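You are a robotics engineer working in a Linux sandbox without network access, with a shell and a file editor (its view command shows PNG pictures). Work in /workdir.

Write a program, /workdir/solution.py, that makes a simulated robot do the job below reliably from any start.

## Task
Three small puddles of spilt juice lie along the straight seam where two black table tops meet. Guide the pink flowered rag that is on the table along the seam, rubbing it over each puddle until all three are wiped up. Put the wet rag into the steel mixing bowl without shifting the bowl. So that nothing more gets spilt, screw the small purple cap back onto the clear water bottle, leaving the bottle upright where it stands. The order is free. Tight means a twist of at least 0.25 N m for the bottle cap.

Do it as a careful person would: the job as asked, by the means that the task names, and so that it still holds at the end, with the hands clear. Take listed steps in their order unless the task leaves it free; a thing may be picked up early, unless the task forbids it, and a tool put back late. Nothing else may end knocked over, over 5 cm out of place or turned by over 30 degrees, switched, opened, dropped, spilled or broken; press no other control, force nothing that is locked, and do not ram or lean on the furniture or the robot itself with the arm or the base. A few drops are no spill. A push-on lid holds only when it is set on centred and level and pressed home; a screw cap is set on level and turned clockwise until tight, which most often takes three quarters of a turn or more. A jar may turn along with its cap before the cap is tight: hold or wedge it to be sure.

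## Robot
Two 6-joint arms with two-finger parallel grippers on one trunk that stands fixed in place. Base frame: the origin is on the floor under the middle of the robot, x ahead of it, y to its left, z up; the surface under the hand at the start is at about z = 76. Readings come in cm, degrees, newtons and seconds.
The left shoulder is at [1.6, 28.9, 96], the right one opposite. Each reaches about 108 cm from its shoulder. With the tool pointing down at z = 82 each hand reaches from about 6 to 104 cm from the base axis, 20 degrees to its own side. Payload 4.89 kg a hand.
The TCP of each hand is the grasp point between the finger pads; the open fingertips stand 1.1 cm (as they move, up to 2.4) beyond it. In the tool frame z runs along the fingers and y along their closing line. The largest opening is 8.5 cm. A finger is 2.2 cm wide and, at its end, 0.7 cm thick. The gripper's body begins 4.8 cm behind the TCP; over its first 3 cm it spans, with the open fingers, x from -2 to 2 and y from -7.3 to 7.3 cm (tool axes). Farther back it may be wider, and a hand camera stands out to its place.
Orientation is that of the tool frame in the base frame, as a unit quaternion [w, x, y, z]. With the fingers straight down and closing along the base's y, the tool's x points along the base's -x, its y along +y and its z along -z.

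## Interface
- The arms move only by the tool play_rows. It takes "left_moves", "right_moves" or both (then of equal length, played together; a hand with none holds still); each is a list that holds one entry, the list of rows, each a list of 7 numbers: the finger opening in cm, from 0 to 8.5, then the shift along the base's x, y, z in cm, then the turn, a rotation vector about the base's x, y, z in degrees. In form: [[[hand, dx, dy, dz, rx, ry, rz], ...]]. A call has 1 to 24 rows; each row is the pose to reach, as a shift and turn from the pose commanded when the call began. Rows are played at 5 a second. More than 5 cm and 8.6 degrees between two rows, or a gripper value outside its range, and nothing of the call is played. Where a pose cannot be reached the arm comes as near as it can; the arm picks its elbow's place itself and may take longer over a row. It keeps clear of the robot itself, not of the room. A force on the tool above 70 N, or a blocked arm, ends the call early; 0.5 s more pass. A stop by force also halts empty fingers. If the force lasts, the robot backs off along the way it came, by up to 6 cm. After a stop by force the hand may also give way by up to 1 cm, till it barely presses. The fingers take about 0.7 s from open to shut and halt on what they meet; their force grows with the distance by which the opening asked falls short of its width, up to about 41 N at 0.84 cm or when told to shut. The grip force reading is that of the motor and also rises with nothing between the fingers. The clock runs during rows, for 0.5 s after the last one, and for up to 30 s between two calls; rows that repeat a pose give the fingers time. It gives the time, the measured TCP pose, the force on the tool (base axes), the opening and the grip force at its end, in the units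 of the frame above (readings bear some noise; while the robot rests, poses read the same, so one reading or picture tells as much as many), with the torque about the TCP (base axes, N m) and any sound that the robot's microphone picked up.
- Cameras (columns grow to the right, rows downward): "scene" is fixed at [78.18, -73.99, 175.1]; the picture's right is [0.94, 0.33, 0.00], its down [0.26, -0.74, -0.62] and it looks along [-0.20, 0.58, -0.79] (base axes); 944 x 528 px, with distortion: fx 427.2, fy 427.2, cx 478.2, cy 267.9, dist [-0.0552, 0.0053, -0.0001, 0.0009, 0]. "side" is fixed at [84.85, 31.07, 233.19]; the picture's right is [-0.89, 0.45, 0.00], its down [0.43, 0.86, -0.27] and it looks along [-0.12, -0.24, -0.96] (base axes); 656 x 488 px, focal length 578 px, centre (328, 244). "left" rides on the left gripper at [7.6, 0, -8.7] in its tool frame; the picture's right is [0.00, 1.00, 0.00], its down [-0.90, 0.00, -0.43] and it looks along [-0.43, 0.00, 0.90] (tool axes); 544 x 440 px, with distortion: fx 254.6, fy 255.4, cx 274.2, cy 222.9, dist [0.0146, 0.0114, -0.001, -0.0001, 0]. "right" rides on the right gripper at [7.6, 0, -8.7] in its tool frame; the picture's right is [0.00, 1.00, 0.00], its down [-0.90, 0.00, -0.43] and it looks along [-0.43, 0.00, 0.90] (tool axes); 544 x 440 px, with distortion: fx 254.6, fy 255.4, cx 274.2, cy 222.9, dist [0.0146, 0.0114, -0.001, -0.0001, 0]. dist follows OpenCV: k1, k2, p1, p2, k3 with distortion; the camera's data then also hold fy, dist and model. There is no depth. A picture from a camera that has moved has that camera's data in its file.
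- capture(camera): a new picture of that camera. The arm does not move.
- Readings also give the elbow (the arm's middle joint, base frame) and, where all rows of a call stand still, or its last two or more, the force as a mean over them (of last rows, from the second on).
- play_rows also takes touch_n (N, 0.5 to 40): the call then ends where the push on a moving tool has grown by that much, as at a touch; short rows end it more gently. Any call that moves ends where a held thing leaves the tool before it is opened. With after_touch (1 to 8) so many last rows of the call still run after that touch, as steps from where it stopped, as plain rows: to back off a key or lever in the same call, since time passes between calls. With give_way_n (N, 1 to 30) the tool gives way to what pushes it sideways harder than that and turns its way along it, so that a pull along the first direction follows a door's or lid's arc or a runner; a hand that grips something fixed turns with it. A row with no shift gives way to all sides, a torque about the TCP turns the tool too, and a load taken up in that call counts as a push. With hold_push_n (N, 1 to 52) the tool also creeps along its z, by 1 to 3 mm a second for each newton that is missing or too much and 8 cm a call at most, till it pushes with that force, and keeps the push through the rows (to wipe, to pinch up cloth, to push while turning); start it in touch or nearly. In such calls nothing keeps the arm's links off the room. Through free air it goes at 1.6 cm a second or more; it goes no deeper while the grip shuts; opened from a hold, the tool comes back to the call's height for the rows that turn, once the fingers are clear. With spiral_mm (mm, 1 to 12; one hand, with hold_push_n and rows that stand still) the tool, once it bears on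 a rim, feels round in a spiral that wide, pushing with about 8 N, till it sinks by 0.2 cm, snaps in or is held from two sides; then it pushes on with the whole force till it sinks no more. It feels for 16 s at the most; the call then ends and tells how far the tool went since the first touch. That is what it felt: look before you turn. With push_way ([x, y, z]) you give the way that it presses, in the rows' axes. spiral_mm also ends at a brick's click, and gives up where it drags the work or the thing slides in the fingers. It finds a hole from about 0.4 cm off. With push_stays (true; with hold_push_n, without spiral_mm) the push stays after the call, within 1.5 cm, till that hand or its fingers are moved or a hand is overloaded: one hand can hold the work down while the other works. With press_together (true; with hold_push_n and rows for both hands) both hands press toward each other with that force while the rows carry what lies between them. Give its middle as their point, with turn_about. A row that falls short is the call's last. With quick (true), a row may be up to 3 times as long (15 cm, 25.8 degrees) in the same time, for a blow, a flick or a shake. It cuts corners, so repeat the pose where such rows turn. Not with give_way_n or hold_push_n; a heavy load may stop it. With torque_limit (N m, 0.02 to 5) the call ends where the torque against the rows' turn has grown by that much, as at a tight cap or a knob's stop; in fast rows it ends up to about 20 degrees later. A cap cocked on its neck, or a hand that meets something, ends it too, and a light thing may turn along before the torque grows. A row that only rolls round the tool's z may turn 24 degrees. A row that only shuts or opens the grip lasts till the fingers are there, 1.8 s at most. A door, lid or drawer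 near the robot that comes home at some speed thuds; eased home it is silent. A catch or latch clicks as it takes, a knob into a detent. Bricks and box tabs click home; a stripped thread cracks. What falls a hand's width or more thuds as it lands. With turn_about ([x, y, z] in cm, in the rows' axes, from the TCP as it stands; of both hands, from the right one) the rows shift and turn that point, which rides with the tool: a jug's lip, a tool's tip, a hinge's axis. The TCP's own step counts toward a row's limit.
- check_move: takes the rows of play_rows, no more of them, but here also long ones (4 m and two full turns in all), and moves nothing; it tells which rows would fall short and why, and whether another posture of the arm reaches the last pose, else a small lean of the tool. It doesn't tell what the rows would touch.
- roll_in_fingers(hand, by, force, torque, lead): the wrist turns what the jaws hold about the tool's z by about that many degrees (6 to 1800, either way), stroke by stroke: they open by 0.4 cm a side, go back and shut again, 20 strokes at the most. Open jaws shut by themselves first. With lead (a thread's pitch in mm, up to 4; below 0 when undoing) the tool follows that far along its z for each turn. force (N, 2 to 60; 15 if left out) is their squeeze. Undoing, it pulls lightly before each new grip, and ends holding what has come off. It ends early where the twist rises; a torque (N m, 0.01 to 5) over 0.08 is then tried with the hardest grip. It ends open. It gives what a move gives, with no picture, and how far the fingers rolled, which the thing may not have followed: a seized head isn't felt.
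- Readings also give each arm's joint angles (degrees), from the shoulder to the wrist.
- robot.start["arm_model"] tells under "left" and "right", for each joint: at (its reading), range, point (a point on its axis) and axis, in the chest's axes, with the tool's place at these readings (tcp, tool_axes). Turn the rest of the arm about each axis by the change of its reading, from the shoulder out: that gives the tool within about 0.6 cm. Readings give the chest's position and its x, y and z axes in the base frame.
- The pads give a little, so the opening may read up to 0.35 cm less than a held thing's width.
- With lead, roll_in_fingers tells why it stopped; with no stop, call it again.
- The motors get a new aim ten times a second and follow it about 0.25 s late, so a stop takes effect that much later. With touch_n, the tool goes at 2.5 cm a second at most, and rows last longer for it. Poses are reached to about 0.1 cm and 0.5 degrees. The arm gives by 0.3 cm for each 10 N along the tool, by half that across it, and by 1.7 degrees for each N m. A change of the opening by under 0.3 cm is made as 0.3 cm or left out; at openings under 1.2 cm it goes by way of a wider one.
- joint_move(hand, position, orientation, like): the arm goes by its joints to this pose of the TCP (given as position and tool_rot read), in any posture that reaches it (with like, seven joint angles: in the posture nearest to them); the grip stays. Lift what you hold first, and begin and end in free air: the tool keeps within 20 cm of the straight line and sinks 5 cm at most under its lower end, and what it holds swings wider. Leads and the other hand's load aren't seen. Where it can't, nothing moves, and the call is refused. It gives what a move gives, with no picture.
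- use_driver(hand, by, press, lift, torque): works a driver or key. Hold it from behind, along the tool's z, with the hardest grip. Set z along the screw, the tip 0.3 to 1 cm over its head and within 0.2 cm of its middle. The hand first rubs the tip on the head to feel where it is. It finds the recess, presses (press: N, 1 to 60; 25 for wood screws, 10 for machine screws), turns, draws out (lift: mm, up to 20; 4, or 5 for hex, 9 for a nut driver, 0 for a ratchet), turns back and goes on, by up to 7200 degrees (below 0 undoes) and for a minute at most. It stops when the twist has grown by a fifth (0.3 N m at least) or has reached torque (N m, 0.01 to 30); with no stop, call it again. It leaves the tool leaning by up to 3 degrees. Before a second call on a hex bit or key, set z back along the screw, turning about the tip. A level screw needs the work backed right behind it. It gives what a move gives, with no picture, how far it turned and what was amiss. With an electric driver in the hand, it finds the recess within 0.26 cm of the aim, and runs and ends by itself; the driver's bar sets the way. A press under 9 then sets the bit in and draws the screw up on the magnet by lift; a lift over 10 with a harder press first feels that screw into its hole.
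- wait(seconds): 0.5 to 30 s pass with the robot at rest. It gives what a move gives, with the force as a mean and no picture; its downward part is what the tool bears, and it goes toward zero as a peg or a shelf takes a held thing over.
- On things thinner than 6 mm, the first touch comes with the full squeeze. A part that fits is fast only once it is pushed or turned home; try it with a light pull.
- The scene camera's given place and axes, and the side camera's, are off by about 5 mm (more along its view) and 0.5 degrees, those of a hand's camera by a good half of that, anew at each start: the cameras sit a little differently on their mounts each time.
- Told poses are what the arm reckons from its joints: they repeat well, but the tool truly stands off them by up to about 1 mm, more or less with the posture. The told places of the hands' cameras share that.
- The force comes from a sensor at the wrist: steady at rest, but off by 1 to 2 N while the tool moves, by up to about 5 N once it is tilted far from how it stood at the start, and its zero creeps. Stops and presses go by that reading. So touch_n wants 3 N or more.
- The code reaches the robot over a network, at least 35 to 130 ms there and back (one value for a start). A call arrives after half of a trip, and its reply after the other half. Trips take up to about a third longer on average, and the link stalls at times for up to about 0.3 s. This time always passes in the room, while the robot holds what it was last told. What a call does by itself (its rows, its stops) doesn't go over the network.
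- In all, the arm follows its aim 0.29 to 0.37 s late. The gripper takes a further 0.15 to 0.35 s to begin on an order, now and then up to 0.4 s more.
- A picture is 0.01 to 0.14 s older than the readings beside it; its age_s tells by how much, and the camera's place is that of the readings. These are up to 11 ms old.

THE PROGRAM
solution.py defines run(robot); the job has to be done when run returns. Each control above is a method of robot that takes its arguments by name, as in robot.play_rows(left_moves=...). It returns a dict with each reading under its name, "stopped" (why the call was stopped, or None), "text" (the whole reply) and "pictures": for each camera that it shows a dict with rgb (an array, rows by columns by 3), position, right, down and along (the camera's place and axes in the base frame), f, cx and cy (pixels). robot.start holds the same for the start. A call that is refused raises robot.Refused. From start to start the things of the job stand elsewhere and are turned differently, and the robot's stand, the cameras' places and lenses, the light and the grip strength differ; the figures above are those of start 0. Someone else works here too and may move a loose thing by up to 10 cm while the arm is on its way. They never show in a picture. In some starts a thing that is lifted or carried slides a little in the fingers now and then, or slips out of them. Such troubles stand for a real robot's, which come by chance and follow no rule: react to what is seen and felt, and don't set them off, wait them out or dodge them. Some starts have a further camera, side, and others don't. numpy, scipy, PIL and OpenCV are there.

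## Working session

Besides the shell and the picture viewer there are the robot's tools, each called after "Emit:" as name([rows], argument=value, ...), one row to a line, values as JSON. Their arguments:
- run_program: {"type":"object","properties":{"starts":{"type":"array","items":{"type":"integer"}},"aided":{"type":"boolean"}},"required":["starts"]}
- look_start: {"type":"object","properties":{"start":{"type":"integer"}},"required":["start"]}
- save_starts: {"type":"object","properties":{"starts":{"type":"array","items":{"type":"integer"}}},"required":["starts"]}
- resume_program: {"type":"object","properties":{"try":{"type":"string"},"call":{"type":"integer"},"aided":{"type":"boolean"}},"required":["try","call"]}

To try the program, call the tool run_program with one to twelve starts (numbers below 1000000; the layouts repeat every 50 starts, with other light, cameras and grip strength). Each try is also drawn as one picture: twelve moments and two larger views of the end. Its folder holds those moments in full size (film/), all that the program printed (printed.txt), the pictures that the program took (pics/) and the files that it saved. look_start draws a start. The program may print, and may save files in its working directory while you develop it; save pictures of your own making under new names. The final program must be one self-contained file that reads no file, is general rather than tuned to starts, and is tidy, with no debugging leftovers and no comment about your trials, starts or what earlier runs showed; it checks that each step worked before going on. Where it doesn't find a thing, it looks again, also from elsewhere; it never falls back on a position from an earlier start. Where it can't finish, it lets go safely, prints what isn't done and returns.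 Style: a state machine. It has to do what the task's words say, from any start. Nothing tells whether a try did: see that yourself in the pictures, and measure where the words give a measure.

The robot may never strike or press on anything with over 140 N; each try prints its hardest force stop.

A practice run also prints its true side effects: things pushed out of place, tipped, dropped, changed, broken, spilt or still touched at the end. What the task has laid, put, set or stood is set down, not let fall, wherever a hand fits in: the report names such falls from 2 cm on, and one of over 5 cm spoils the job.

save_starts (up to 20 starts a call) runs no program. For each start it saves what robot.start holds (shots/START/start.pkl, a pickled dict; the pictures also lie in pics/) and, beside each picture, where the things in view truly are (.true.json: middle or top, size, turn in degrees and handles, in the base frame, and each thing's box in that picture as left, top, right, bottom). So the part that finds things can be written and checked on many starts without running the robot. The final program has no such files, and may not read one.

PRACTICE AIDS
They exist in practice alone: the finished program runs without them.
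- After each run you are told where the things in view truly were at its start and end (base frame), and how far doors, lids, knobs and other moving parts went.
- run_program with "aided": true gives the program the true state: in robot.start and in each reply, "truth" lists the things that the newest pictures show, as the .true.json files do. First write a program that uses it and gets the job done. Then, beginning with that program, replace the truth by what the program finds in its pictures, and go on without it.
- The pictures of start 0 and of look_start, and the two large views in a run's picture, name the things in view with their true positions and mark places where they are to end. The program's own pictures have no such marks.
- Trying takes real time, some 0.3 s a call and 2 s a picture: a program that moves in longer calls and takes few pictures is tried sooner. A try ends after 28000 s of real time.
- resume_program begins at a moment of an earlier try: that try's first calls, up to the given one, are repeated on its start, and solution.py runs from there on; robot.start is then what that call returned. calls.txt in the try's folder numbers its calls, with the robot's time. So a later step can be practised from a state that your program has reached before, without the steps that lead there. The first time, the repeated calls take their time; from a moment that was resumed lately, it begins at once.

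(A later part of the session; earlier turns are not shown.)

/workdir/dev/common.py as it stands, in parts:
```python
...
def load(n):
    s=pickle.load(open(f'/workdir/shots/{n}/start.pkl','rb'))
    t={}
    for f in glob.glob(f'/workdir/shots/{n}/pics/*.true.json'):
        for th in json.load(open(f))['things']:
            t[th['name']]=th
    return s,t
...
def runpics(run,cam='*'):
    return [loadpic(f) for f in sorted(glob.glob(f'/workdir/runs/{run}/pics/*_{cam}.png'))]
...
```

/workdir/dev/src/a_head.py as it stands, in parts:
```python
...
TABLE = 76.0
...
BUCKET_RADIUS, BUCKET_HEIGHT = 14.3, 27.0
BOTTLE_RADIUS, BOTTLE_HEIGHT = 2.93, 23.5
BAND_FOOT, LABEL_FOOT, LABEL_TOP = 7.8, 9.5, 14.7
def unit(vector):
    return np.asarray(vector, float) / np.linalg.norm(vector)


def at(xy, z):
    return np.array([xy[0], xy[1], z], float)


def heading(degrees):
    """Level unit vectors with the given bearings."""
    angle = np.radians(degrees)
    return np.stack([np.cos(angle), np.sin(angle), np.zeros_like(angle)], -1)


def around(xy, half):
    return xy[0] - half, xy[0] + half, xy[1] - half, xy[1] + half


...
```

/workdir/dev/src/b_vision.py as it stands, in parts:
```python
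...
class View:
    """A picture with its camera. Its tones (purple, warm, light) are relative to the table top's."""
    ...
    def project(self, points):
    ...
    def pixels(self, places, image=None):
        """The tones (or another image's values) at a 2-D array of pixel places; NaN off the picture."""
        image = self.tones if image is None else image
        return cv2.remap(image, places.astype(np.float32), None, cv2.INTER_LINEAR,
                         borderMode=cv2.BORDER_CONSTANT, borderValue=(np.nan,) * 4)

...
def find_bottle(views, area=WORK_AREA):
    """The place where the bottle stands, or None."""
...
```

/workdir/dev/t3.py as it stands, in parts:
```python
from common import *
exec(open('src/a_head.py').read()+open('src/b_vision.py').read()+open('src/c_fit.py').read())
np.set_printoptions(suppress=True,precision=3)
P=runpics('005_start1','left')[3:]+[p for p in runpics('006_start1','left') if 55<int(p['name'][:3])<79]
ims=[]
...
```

View /workdir/dev/a.png

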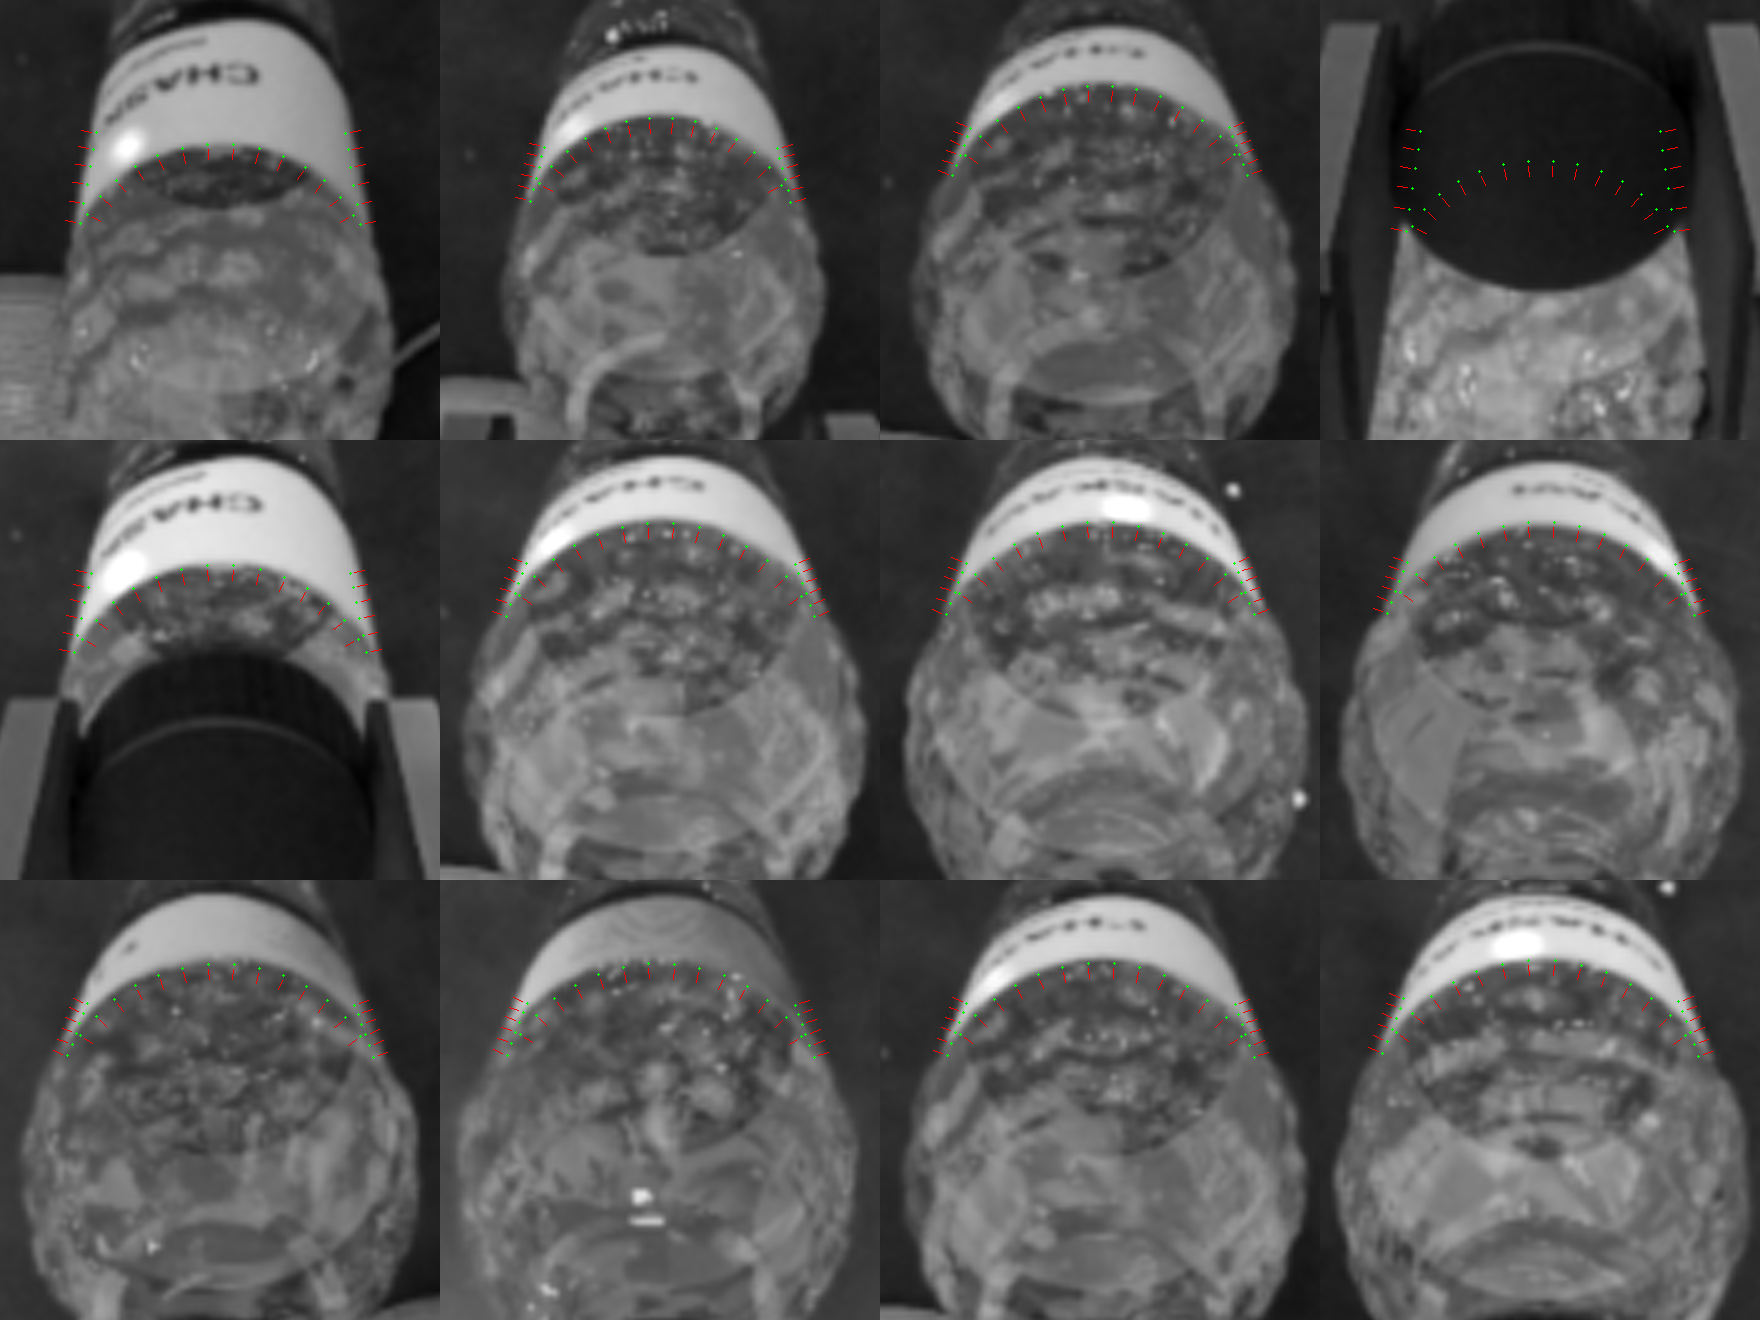

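```bash
cd /workdir/dev; sed -i 's/BOTTLE_RADIUS, BOTTLE_HEIGHT = 2.93, 23.5/BOTTLE_RADIUS, BOTTLE_HEIGHT = 3.0, 23.5/' src/a_head.py; cat > src/c_fit.py <<'E'
def label_outline(view, xy, radius):
    """Pixel places and outward normals along the label's two flanks and the near part of its top edge."""
    to_camera = view.origin[:2] - xy
    towards = np.degrees(np.arctan2(to_camera[1], to_camera[0]))
    graze = np.degrees(np.arccos(min(radius / np.linalg.norm(to_camera), 0.9)))
    up = np.array([0, 0, 1.0])
    flank = np.linspace(LABEL_FOOT + 0.7, LABEL_TOP - 2.0, 10)
    heights = np.r_[flank, flank, np.full(40, LABEL_TOP)]
    radial = heading(towards + graze * np.r_[-np.ones(10), np.ones(10), np.linspace(-0.7, 0.7, 40)])
    on_top = (heights == LABEL_TOP)[:, None]
    along, outward = np.where(on_top, np.cross(up, radial), up), np.where(on_top, up, radial)
    points = at(xy, TABLE) + radius * radial + np.outer(heights, up)
    places = view.project(points)
    normals = (view.project(points + 0.01 * along) - places)[:, ::-1] * [1, -1]
    normals *= np.sign(np.sum(normals * (view.project(points + 0.01 * outward) - places), 1))[:, None]
    return places, normals / (np.linalg.norm(normals, axis=1, keepdims=True) + 1e-12)


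def steepest_falls(view, image, places, normals, reach):
    """Where an image falls most steeply along each normal, within so many pixels of its place."""
    steps = np.arange(-reach - 0.5, reach + 0.51, 0.125)
    profiles = np.nan_to_num(view.pixels(places[:, None] + steps[:, None] * normals[:, None], image))
    falls = np.maximum(profiles[:, :-8] - profiles[:, 8:], 0)
    steps = steps[4:-4]
    weights = falls ** 2 * (abs(steps - steps[falls.argmax(1)][:, None]) <= 1.25) + 1e-9
    return places + normals * (weights @ steps / weights.sum(1))[:, None]


def fit_bottle(view, xy):
    """The bottle's axis from the edges of its label in a close view, or None where they don't fit."""
    creamy = view.rgb @ np.float32([1.0, 0.5, -1.0])
    change = np.zeros(3)

    def outline(trial):
        return label_outline(view, xy + trial[:2], BOTTLE_RADIUS + trial[2])

    for reach in (10.0, 5.0, 2.5, 2.0):
        places, normals = outline(change)
        edges = steepest_falls(view, creamy, places, normals, reach)
        fit = least_squares(lambda trial: np.sum((outline(trial)[0] - edges) * normals, 1), change,
                            loss="soft_l1", f_scale=0.2, bounds=([-2, -2, -0.2], [2, 2, 0.2]))
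        change = fit.x
    return xy + change[:2] if np.mean(abs(fit.fun) < 0.5) > 0.7 else None


E
cat > t2.py <<'E'
from common import *
exec(open('src/a_head.py').read()+open('src/b_vision.py').read()+open('src/c_fit.py').read().replace("    return xy + change[:2] if","    global Q;Q=(change[2].round(3),np.mean(abs(fit.fun) < 0.5).round(2),np.median(abs(fit.fun)).round(2))\n    return xy + change[:2] if"))
np.set_printoptions(suppress=True,precision=3)
P=runpics('005_start1','left')[3:]+[p for p in runpics('006_start1','left') if 55<int(p['name'][:3])<79]
rng=np.random.default_rng(0);ims=[];A=[];B=[]
for p in P:
    v=View(p);c=find_bottle([v],around((87,41),15))
    r=[fit_bottle(v,np.array([87.2,41.1])+rng.normal(0,.4,2)) for i in range(4)]
    print(p['name'],c,*r,*Q)
    if r[0] is not None:
        if int(p['name'][:3])>=62:
            y=v.axes[0,:2];x=np.array([-y[1],y[0]])
            A.append(np.c_[np.eye(2),x,y]);B.append(r[0])
A=np.vstack(A);B=np.concatenate(B);s=np.linalg.lstsq(A,B,rcond=None)[0];print(s,(A@s-B).reshape(-1,2))
E
python3 t2.py;  sed -n 5,5p ../runs/006_start1/printed.txt | cut -c100-550; grep -n "^go" ../runs/006_start1/printed.txt | sed -n 20,34p | cut -c1-180
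```

```text
038_left [87. 41.] [87.177 41.265] [87.177 41.265] [87.176 41.265] [87.176 41.265] 0.101 0.87 0.21
040_left [87. 41.] [87.163 41.222] [87.162 41.221] [87.163 41.222] [87.163 41.223] 0.124 0.95 0.17
042_left [87. 41.] [87.142 41.283] [87.142 41.282] [87.142 41.282] [87.143 41.283] 0.173 0.9 0.16
058_left None None None None None 0.2 0.37 0.77
060_left [87. 41.] [87.135 41.226] [87.134 41.225] [87.135 41.226] [87.136 41.223] 0.107 0.87 0.19
062_left [87. 41.] [87.151 41.241] [87.151 41.241] [87.151 41.241] [87.15 41.24] 0.159 0.9 0.11
065_left None [86.978 41.183] [86.978 41.183] [86.978 41.182] [86.978 41.182] 0.163 0.98 0.11
067_left None [86.917 41.086] [86.921 41.086] [86.921 41.086] [86.921 41.085] 0.149 0.92 0.15
070_left None [87.304 41.174] [87.304 41.174] [87.304 41.174] [87.304 41.175] 0.164 0.97 0.17
072_left None [87.374 40.976] [87.375 40.976] [87.373 40.976] [87.373 40.977] 0.155 0.72 0.23
075_left [87. 41.] [87.144 41.239] [87.144 41.239] [87.144 41.239] [87.144 41.239] 0.159 0.87 0.19
077_left None [87.057 41.221] [87.058 41.221] [87.057 41.221] [87.057 41.221] 0.15 0.97 0.15
[87.134 41.013 -0.229 -0.021] [[ 0.005  0.001]
 [ 0.009  0.007]
 [-0.005 -0.013]
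 [ 0.008 -0.014]
 [-0.011  0.015]
 [ 0.013  0.002]
 [-0.019  0.001]]
.03 g 0.2 stop stopped in row 8 (right hand): the force on the tool changed by as much as was asked; the commanded pose now lies on the row's line, as far along as the tool got []
22:go t 44.5 left [46.03 11.99 83.  ] rv [ 0.4  0.  45. ] F [0.1, -0.2, 0.5] T [0.02, 0.0, 0.01] w 5.03 g 0.0 stop None []
23:go t 47.3 left [45.94 12.02 82.96] rv [-3.000e-01 -1.000e-01  1.203e+02] F [0.3, 0.4, 0.7] T [-0.05, 0.02, 0.0] w 5.03 g 0.1 stop None []
25:go t 48.8 left [45.96 12.   80.01] rv [ 0.1  0.  89.8] F [0.4, -0.5, 0.1] T [0.06, 0.03, 0.02] w 5.03 g 0.0 stop None []
26:go t 49.8 left [46.01 11.99 78.46] rv [ 0.3 -0.1 89.8] F [-0.1, -0.5, 0.5] T [0.08, -0.04, 0.02] w 5.03 g 0.0 stop None []
28:go t 54.1 left [ 45.96  12.01 110.03] rv [ 0.3 -0.1 89.8] F [0.1, -0.3, 0.0] T [0.02, 0.0, -0.01] w 3.03 g 29.9 stop None []
29:go t 56.3 left [ 75.06  20.02 109.96] rv [ 0.1  0.  89.8] F [0.3, -0.6, 0.4] T [0.09, 0.02, 0.01] w 3.03 g 29.9 stop None []
30:go t 57.8 left [ 87.17  29.96 103.03] rv [ 0.1  0.  89.8] F [-0.3, 0.2, 0.7] T [-0.04, -0.07, 0.0] w 3.03 g 30.0 stop None []
31:go t 58.9 left [ 87.23  36.05 103.02] rv [ 0.1  0.  89.8] F [-0.3, -0.3, 0.2] T [0.04, -0.07, 0.0] w 3.03 g 29.7 stop None []
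32:go t 60.1 left [ 87.24  41.03 102.97] rv [ 0.1  0.  89.8] F [0.0, 0.1, 0.3] T [-0.02, -0.02, 0.01] w 3.03 g 30.2 stop None []
33:go t 62.0 left [ 87.18  41.17 102.95] rv [3.00e-01 1.00e-01 1.35e+02] F [0.6, -0.6, 0.3] T [0.09, 0.07, 0.0] w 3.03 g 29.5 stop None []
34:go t 63.8 left [ 87.23  41.08 102.98] rv [ -0.2  -0.3 170.2] F [0.3, 0.3, 0.5] T [-0.05, 0.02, 0.0] w 3.03 g 29.6 stop None []
35:go t 67.7 left [ 87.17  41.07 103.05] rv [ 0.   0.1 45. ] F [-0.4, -0.4, 0.6] T [0.05, -0.08, 0.0] w 3.03 g 29.5 stop None []
36:go t 69.7 left [ 87.22  41.15 102.98] rv [-0.1  0.1  0.1] F [-0.3, -0.1, 1.0] T [0.01, -0.06, 0.0] w 3.03 g 29.5 stop None []
37:go t 72.8 left [ 87.2   41.09 103.04] rv [ 0.3 -0.1 89.9] F [0.3, -0.2, 0.5] T [0.01, 0.01, -0.01] w 3.03 g 29.3 stop None []
38:go t 74.4 left [ 87.19  41.07 102.3 ] rv [  0.    0.  119.9] F [0.0, 0.3, 1.1] T [-0.06, 0.01, 0.01] w 3.03 g 29.9 stop None []
```

```bash
cd /workdir/dev; sed -i 's/BOTTLE_RADIUS, BOTTLE_HEIGHT = 3.0, 23.5/BOTTLE_RADIUS, BOTTLE_HEIGHT = 3.1, 23.5/' src/a_head.py; cat > src/d_arm.py <<'E'
# ---------------------------------------------------------------- moving

def turn(vector):
    return Rotation.from_rotvec(vector, degrees=True).as_matrix()


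def turn_between(start, end):
    return Rotation.from_matrix(end @ start.T).as_rotvec(degrees=True)


def pointing(yaw, lean=0.0):
    """The tool pointing down, turned by yaw, its fingers leaning away from the camera's side."""
    return turn([0, 0, yaw]) @ turn([0, -lean, 0]) @ np.diag([-1.0, 1.0, -1.0])


class Linkage:
    """An arm's geometry: which poses it reaches, and how near its links then come to things."""

    # Balls (x, y, z, radius in the tool frame) that cover the fingers, the knuckles and the camera.
    HAND = np.array([[0, 3, 0, 1.5], [0, -3, 0, 1.5], [0, 5, -5.5, 2.1], [0, -5, -5.5, 2.1], [7.6, 0, -10, 3.2]])

    def __init__(self, start, side):
        model = start["arm_model"][side]
        chest, origin = np.array(start["chest axes"], float).T, np.array(start["chest position"], float)
        real = np.linalg.norm(model["axis"], axis=1) > 0.5
        self.home, self.limits = np.array(model["at"])[real], np.array(model["range"])[real]
        self.points = np.array(model["point"])[real] @ chest.T + origin
        self.axes = np.array([unit(chest @ axis) for axis in np.array(model["axis"])[real]])
        self.tcp, self.tool = chest @ model["tcp"] + origin, chest @ np.array(model["tool_axes"]).T
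        self.base = self.points[0, :2]

    def chain(self, angles):
        rotation, shift, points, axes = np.eye(3), np.zeros(3), [], []
        for point, axis, step in zip(self.points, self.axes, turn(self.axes * (angles - self.home)[:, None])):
            points.append(rotation @ point + shift)
            axes.append(rotation @ axis)
            shift, rotation = shift + rotation @ (point - step @ point), rotation @ step
        return rotation @ self.tcp + shift, rotation @ self.tool, np.array(points), np.array(axes)

    def joints(self, position, rotation):
        """The joints' places with the tool at a pose, or None where the arm would have to stretch out fully."""
        angles = self.home.astype(float)
        for _ in range(80):
            tcp, tool, points, axes = self.chain(angles)
            error = np.r_[position - tcp, 30 * np.radians(turn_between(tool, rotation))]
            if np.linalg.norm(error) < 0.01:
                return points if angles[2] > 9 else None
            slopes = np.r_[np.cross(axes, tcp - points).T, 30 * axes.T]
            step = np.degrees(np.linalg.solve(slopes.T @ slopes + 0.5 * np.eye(6), slopes.T @ error))
            angles = np.clip(angles + step * min(1, 20 / abs(step).max()), *self.limits.T)
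        return None

    def clearance(self, position, rotation, obstacles):
        """The least gap to upright cylinders (place, radius, top); -inf for a pose out of reach."""
        joints = self.joints(position, rotation)
        if joints is None:
            return -np.inf
        _, shoulder, elbow, wrist, bend, _ = joints
        side, back = unit(bend - wrist), -rotation[:, 2]
        links = [(shoulder, elbow + 13 * side, 5.0), (elbow + 2 * side, elbow + 14 * side, 5.5), (elbow, wrist, 3.8),
                 (wrist - 2 * side, bend, 4.0), (bend, position + 24 * back, 4.0),
                 (position + 26 * back, position + 10 * back, 4.0)]
        balls = np.vstack([np.c_[np.linspace(start, end, 20), np.full(20, radius)] for start, end, radius in links]
                          + [np.c_[position + self.HAND[:, :3] @ rotation.T, self.HAND[:, 3]]])
        least = np.inf
        for place, radius, top in obstacles:
            beside, above = np.linalg.norm(balls[:, :2] - place, axis=1) - radius, balls[:, 2] - top
            gaps = np.hypot(np.maximum(beside, 0), np.maximum(above, 0)) + np.minimum(np.maximum(beside, above), 0)
            least = min(least, np.min(gaps - balls[:, 3]))
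        return least

    def within_reach(self, position, rotation):
        """The pose itself or, failing that, one that leans outward and at last lies nearer to the arm."""
        outward = at(unit(position[:2] - self.base), 0)
        for lean in (0, 1, 2, 4, 7, 10, 15, 20):
            leaning = turn(lean * np.cross(outward, [0, 0, 1])) @ rotation
            if self.joints(position, leaning) is not None:
                return position, leaning
        for nearer in range(3, 60, 3):
            if self.joints(position - nearer * outward, leaning) is not None:
                return position - nearer * outward, leaning
        raise Stuck("a place is out of the arm's reach")


class Arm:
    """One arm's readings and moves. All arms share the newest reading."""

    def __init__(self, robot, side, reading):
        self.robot, self.side, self.reading = robot, side, reading
        self.linkage = Linkage(robot.start, side)
        self.opening = min(self.width, 8.5)

    def read(self, name):
        return np.array(self.reading[f"{self.side}_{name}"], float)

    @property
    def position(self):
        return self.read("position")

    @property
    def rotation(self):
        return Rotation.from_quat(np.roll(self.read("tool_rot"), -1)).as_matrix()

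    @property
    def width(self):
        return float(self.read("width"))

    @property
    def twist(self):
        return self.read("ft_torque")[2]

    def play(self, shift=(0, 0, 0), rotate=(0, 0, 0), rows=1, **options):
        """Shift and turn the tool evenly over so many rows; True unless the move was stopped."""
        step = np.r_[shift, rotate] / rows
        for done in range(0, rows, 24):
            moves = [[float(self.opening), *(step * row).tolist()] for row in range(1, min(24, rows - done) + 1)]
            self.reading.update(self.robot.play_rows(**{f"{self.side}_moves": [moves]}, **options))
            if self.reading["stopped"]:
                return False
        return True

    def move(self, position, rotation=None, step=4.5, **options):
        shift = position - self.position
        rotate = np.zeros(3) if rotation is None else turn_between(self.rotation, rotation)
        rows = int(max(np.linalg.norm(shift) / step, np.linalg.norm(rotate) / 8)) + 1
        return self.play(shift, rotate, rows, **options)

    def rise(self, height, step=4.5):
        return self.play((0, 0, height), rows=int(abs(height) / step) + 1)

    def grip(self, opening, **options):
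        self.opening = opening
        self.play(rows=4, **options)

    def push(self, force, rows=5):
        self.play(rows=rows, hold_push_n=force)

    def feel(self, position, step):
        """Move gently toward a place; True if the tool met something on the way."""
        return not self.move(position, step=step, touch_n=3)

    def settle(self, position, rotation, within=0.04):
        """Correct the pose, which small moves reach only in jerks, until it is within a tolerance."""
        for _ in range(7):
            tilted = np.linalg.norm(turn_between(self.rotation, rotation)) > 0.8
            miss = position - self.position
            if not tilted and np.linalg.norm(miss[:2]) < within and abs(miss[2]) < 0.12:
                break
            self.move(position, rotation if tilted else None)

    def travel(self, position, rotation, obstacles, step=4.5):
        """Go up, across and down to a pose, as low as the obstacles allow."""
        start = self.position, self.rotation
        goal = self.linkage.within_reach(position, rotation)
        routes = []
        for height in TABLE + np.array([27, 32, 38, 45]):
            first, last = (self.linkage.within_reach(at(place, height), tool) if place[2] < height - 1 else (place, tool)
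                           for place, tool in (start, goal))
            swing = turn_between(first[1], last[1])
            gap = min(self.linkage.clearance(first[0] + part * (last[0] - first[0]), turn(part * swing) @ first[1],
                                             obstacles) for part in np.linspace(0.1, 0.9, 9))
            routes.append((gap, [first, last, goal]))
            if gap > 2:
                break
        for place, tool in max(routes, key=lambda route: route[0])[1]:
            far = np.linalg.norm(place - self.position) > 0.3 or np.linalg.norm(turn_between(self.rotation, tool)) > 2
            if far and not self.move(place, tool, step):
                return False
        return True


E
cat >> src/a_head.py <<'E'
class Stuck(Exception):
    """A part of the job can't be finished."""


E
cat > t4.py <<'E'
from common import *
import time
exec(open('src/a_head.py').read()+open('src/d_arm.py').read())
s,t=load(1);L=Linkage(s,'left');R=Linkage(s,'right');print(L.base,R.base)
for dx in(-5,0,5):
  for dy in(-5,0,5):
    o=np.array([dx,dy]);obs=[(o+[55.6,50.3],14.3,103.5),(o+[55.6,50.3],9,106)]
    print(dx,dy,[round(L.clearance(at(o+[87.2,41.1],z),pointing(90),obs),1) for z in(98,100,101,102,102.4,103,103.4)],
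      np.round(turn_between(pointing(90),L.within_reach(at(o+[87.2,41.1],103.2),pointing(90))[1]),1),
      'cap R',[round(R.clearance(at(o+[57,22],78.3),pointing(y),obs),1) for y in (0,45,90,135)],
      'cap L',round(L.clearance(at(o+[57,22],78.3),pointing(90),obs),1))
obs=[(np.array([55.6,50.3]),14.3,103.5),(np.array([55.6,50.3]),9,106)]
t0=time.time()
for y in range(24,-20,-4):
    print(y,[round(L.clearance(at([x,y],78.3),pointing(90),obs)) if L.joints(at([x,y],78.3),pointing(90)) is not None else None for x in range(44,92,4)])
print(time.time()-t0)
E
python3 t4.py
```

```text
[ 6.   41.99] [  6.   -42.01]
-5 -5 [np.float64(11.7), np.float64(11.9), np.float64(12.1), np.float64(12.3), np.float64(12.4), np.float64(12.6), np.float64(12.8)] [0. 0. 0.] cap R [np.float64(6.9), np.float64(8.5), np.float64(10.0), np.float64(8.9)] cap L -5.0
-5 0 [np.float64(11.7), np.float64(11.9), np.float64(12.1), np.float64(12.3), np.float64(12.4), np.float64(12.6), np.float64(12.8)] [0. 0. 0.] cap R [np.float64(6.9), np.float64(8.5), np.float64(10.0), np.float64(8.9)] cap L -4.4
-5 5 [np.float64(11.7), np.float64(11.9), np.float64(12.1), np.float64(12.3), np.float64(12.4), np.float64(12.6), np.float64(12.8)] [0. 0. 0.] cap R [np.float64(6.9), np.float64(8.5), np.float64(10.0), np.float64(8.9)] cap L -2.8
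0 -5 [np.float64(11.7), np.float64(11.9), np.float64(12.1), np.float64(12.3), np.float64(12.4), np.float64(12.6), np.float64(12.8)] [0. 0. 0.] cap R [np.float64(6.9), np.float64(8.5), np.float64(10.0), np.float64(8.9)] cap L -5.0
0 0 [np.float64(11.7), np.float64(11.9), np.float64(12.1), np.float64(12.3), np.float64(12.4), np.float64(12.6), np.float64(12.8)] [0. 0. 0.] cap R [np.float64(6.9), np.float64(8.5), np.float64(10.0), np.float64(8.9)] cap L -4.2
0 5 [np.float64(11.7), np.float64(11.9), np.float64(12.1), np.float64(12.3), np.float64(12.4), np.float64(12.6), np.float64(12.8)] [0. 0. 0.] cap R [np.float64(6.9), np.float64(8.5), np.float64(10.0), np.float64(8.9)] cap L -2.7
5 -5 [np.float64(9.1), np.float64(8.8), np.float64(8.2), np.float64(7.3), np.float64(6.8), -inf, -inf] [-0.1 -1.   0. ] cap R [np.float64(6.9), np.float64(8.5), np.float64(10.0), np.float64(8.9)] cap L -5.0
5 0 [np.float64(9.5), np.float64(9.5), np.float64(9.1), np.float64(8.3), np.float64(7.9), np.float64(7.1), -inf] [0. 0. 0.] cap R [np.float64(6.9), np.float64(8.5), np.float64(10.0), np.float64(8.9)] cap L -4.0
5 5 [np.float64(9.5), np.float64(9.5), np.float64(9.2), np.float64(8.3), np.float64(7.9), -inf, -inf] [ 0. -1.  0.] cap R [np.float64(6.9), np.float64(8.5), np.float64(10.0), np.float64(8.9)] cap L -2.7
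24 [4, 1, -2, -5, -5, -5, -5, -5, -2, -1, 0, 1]
20 [5, 2, -1, -3, -4, -4, -3, -2, 0, 1, 2, 2]
16 [6, 4, 2, 0, 0, 0, 0, 2, 3, 3, 4, 3]
12 [8, 6, 4, 3, 3, 3, 4, 5, 5, 6, 5, 4]
8 [10, 9, 8, 7, 7, 7, 8, 8, 8, 8, 7, 5]
4 [13, 12, 11, 11, 11, 11, 11, 11, 10, 9, 8, 5]
0 [16, 15, 15, 14, 14, 14, 13, 13, 12, 11, 9, 6]
-4 [20, 19, 18, 18, 17, 17, 16, 15, 14, 12, 10, None]
-8 [23, 22, 21, 21, 20, 19, 18, 17, 15, 13, None, None]
-12 [26, 25, 24, 23, 22, 21, 19, 18, 16, 13, None, None]
-16 [28, 27, 26, 25, 23, 22, 20, 18, 16, None, None, None]
0.3217921257019043
```

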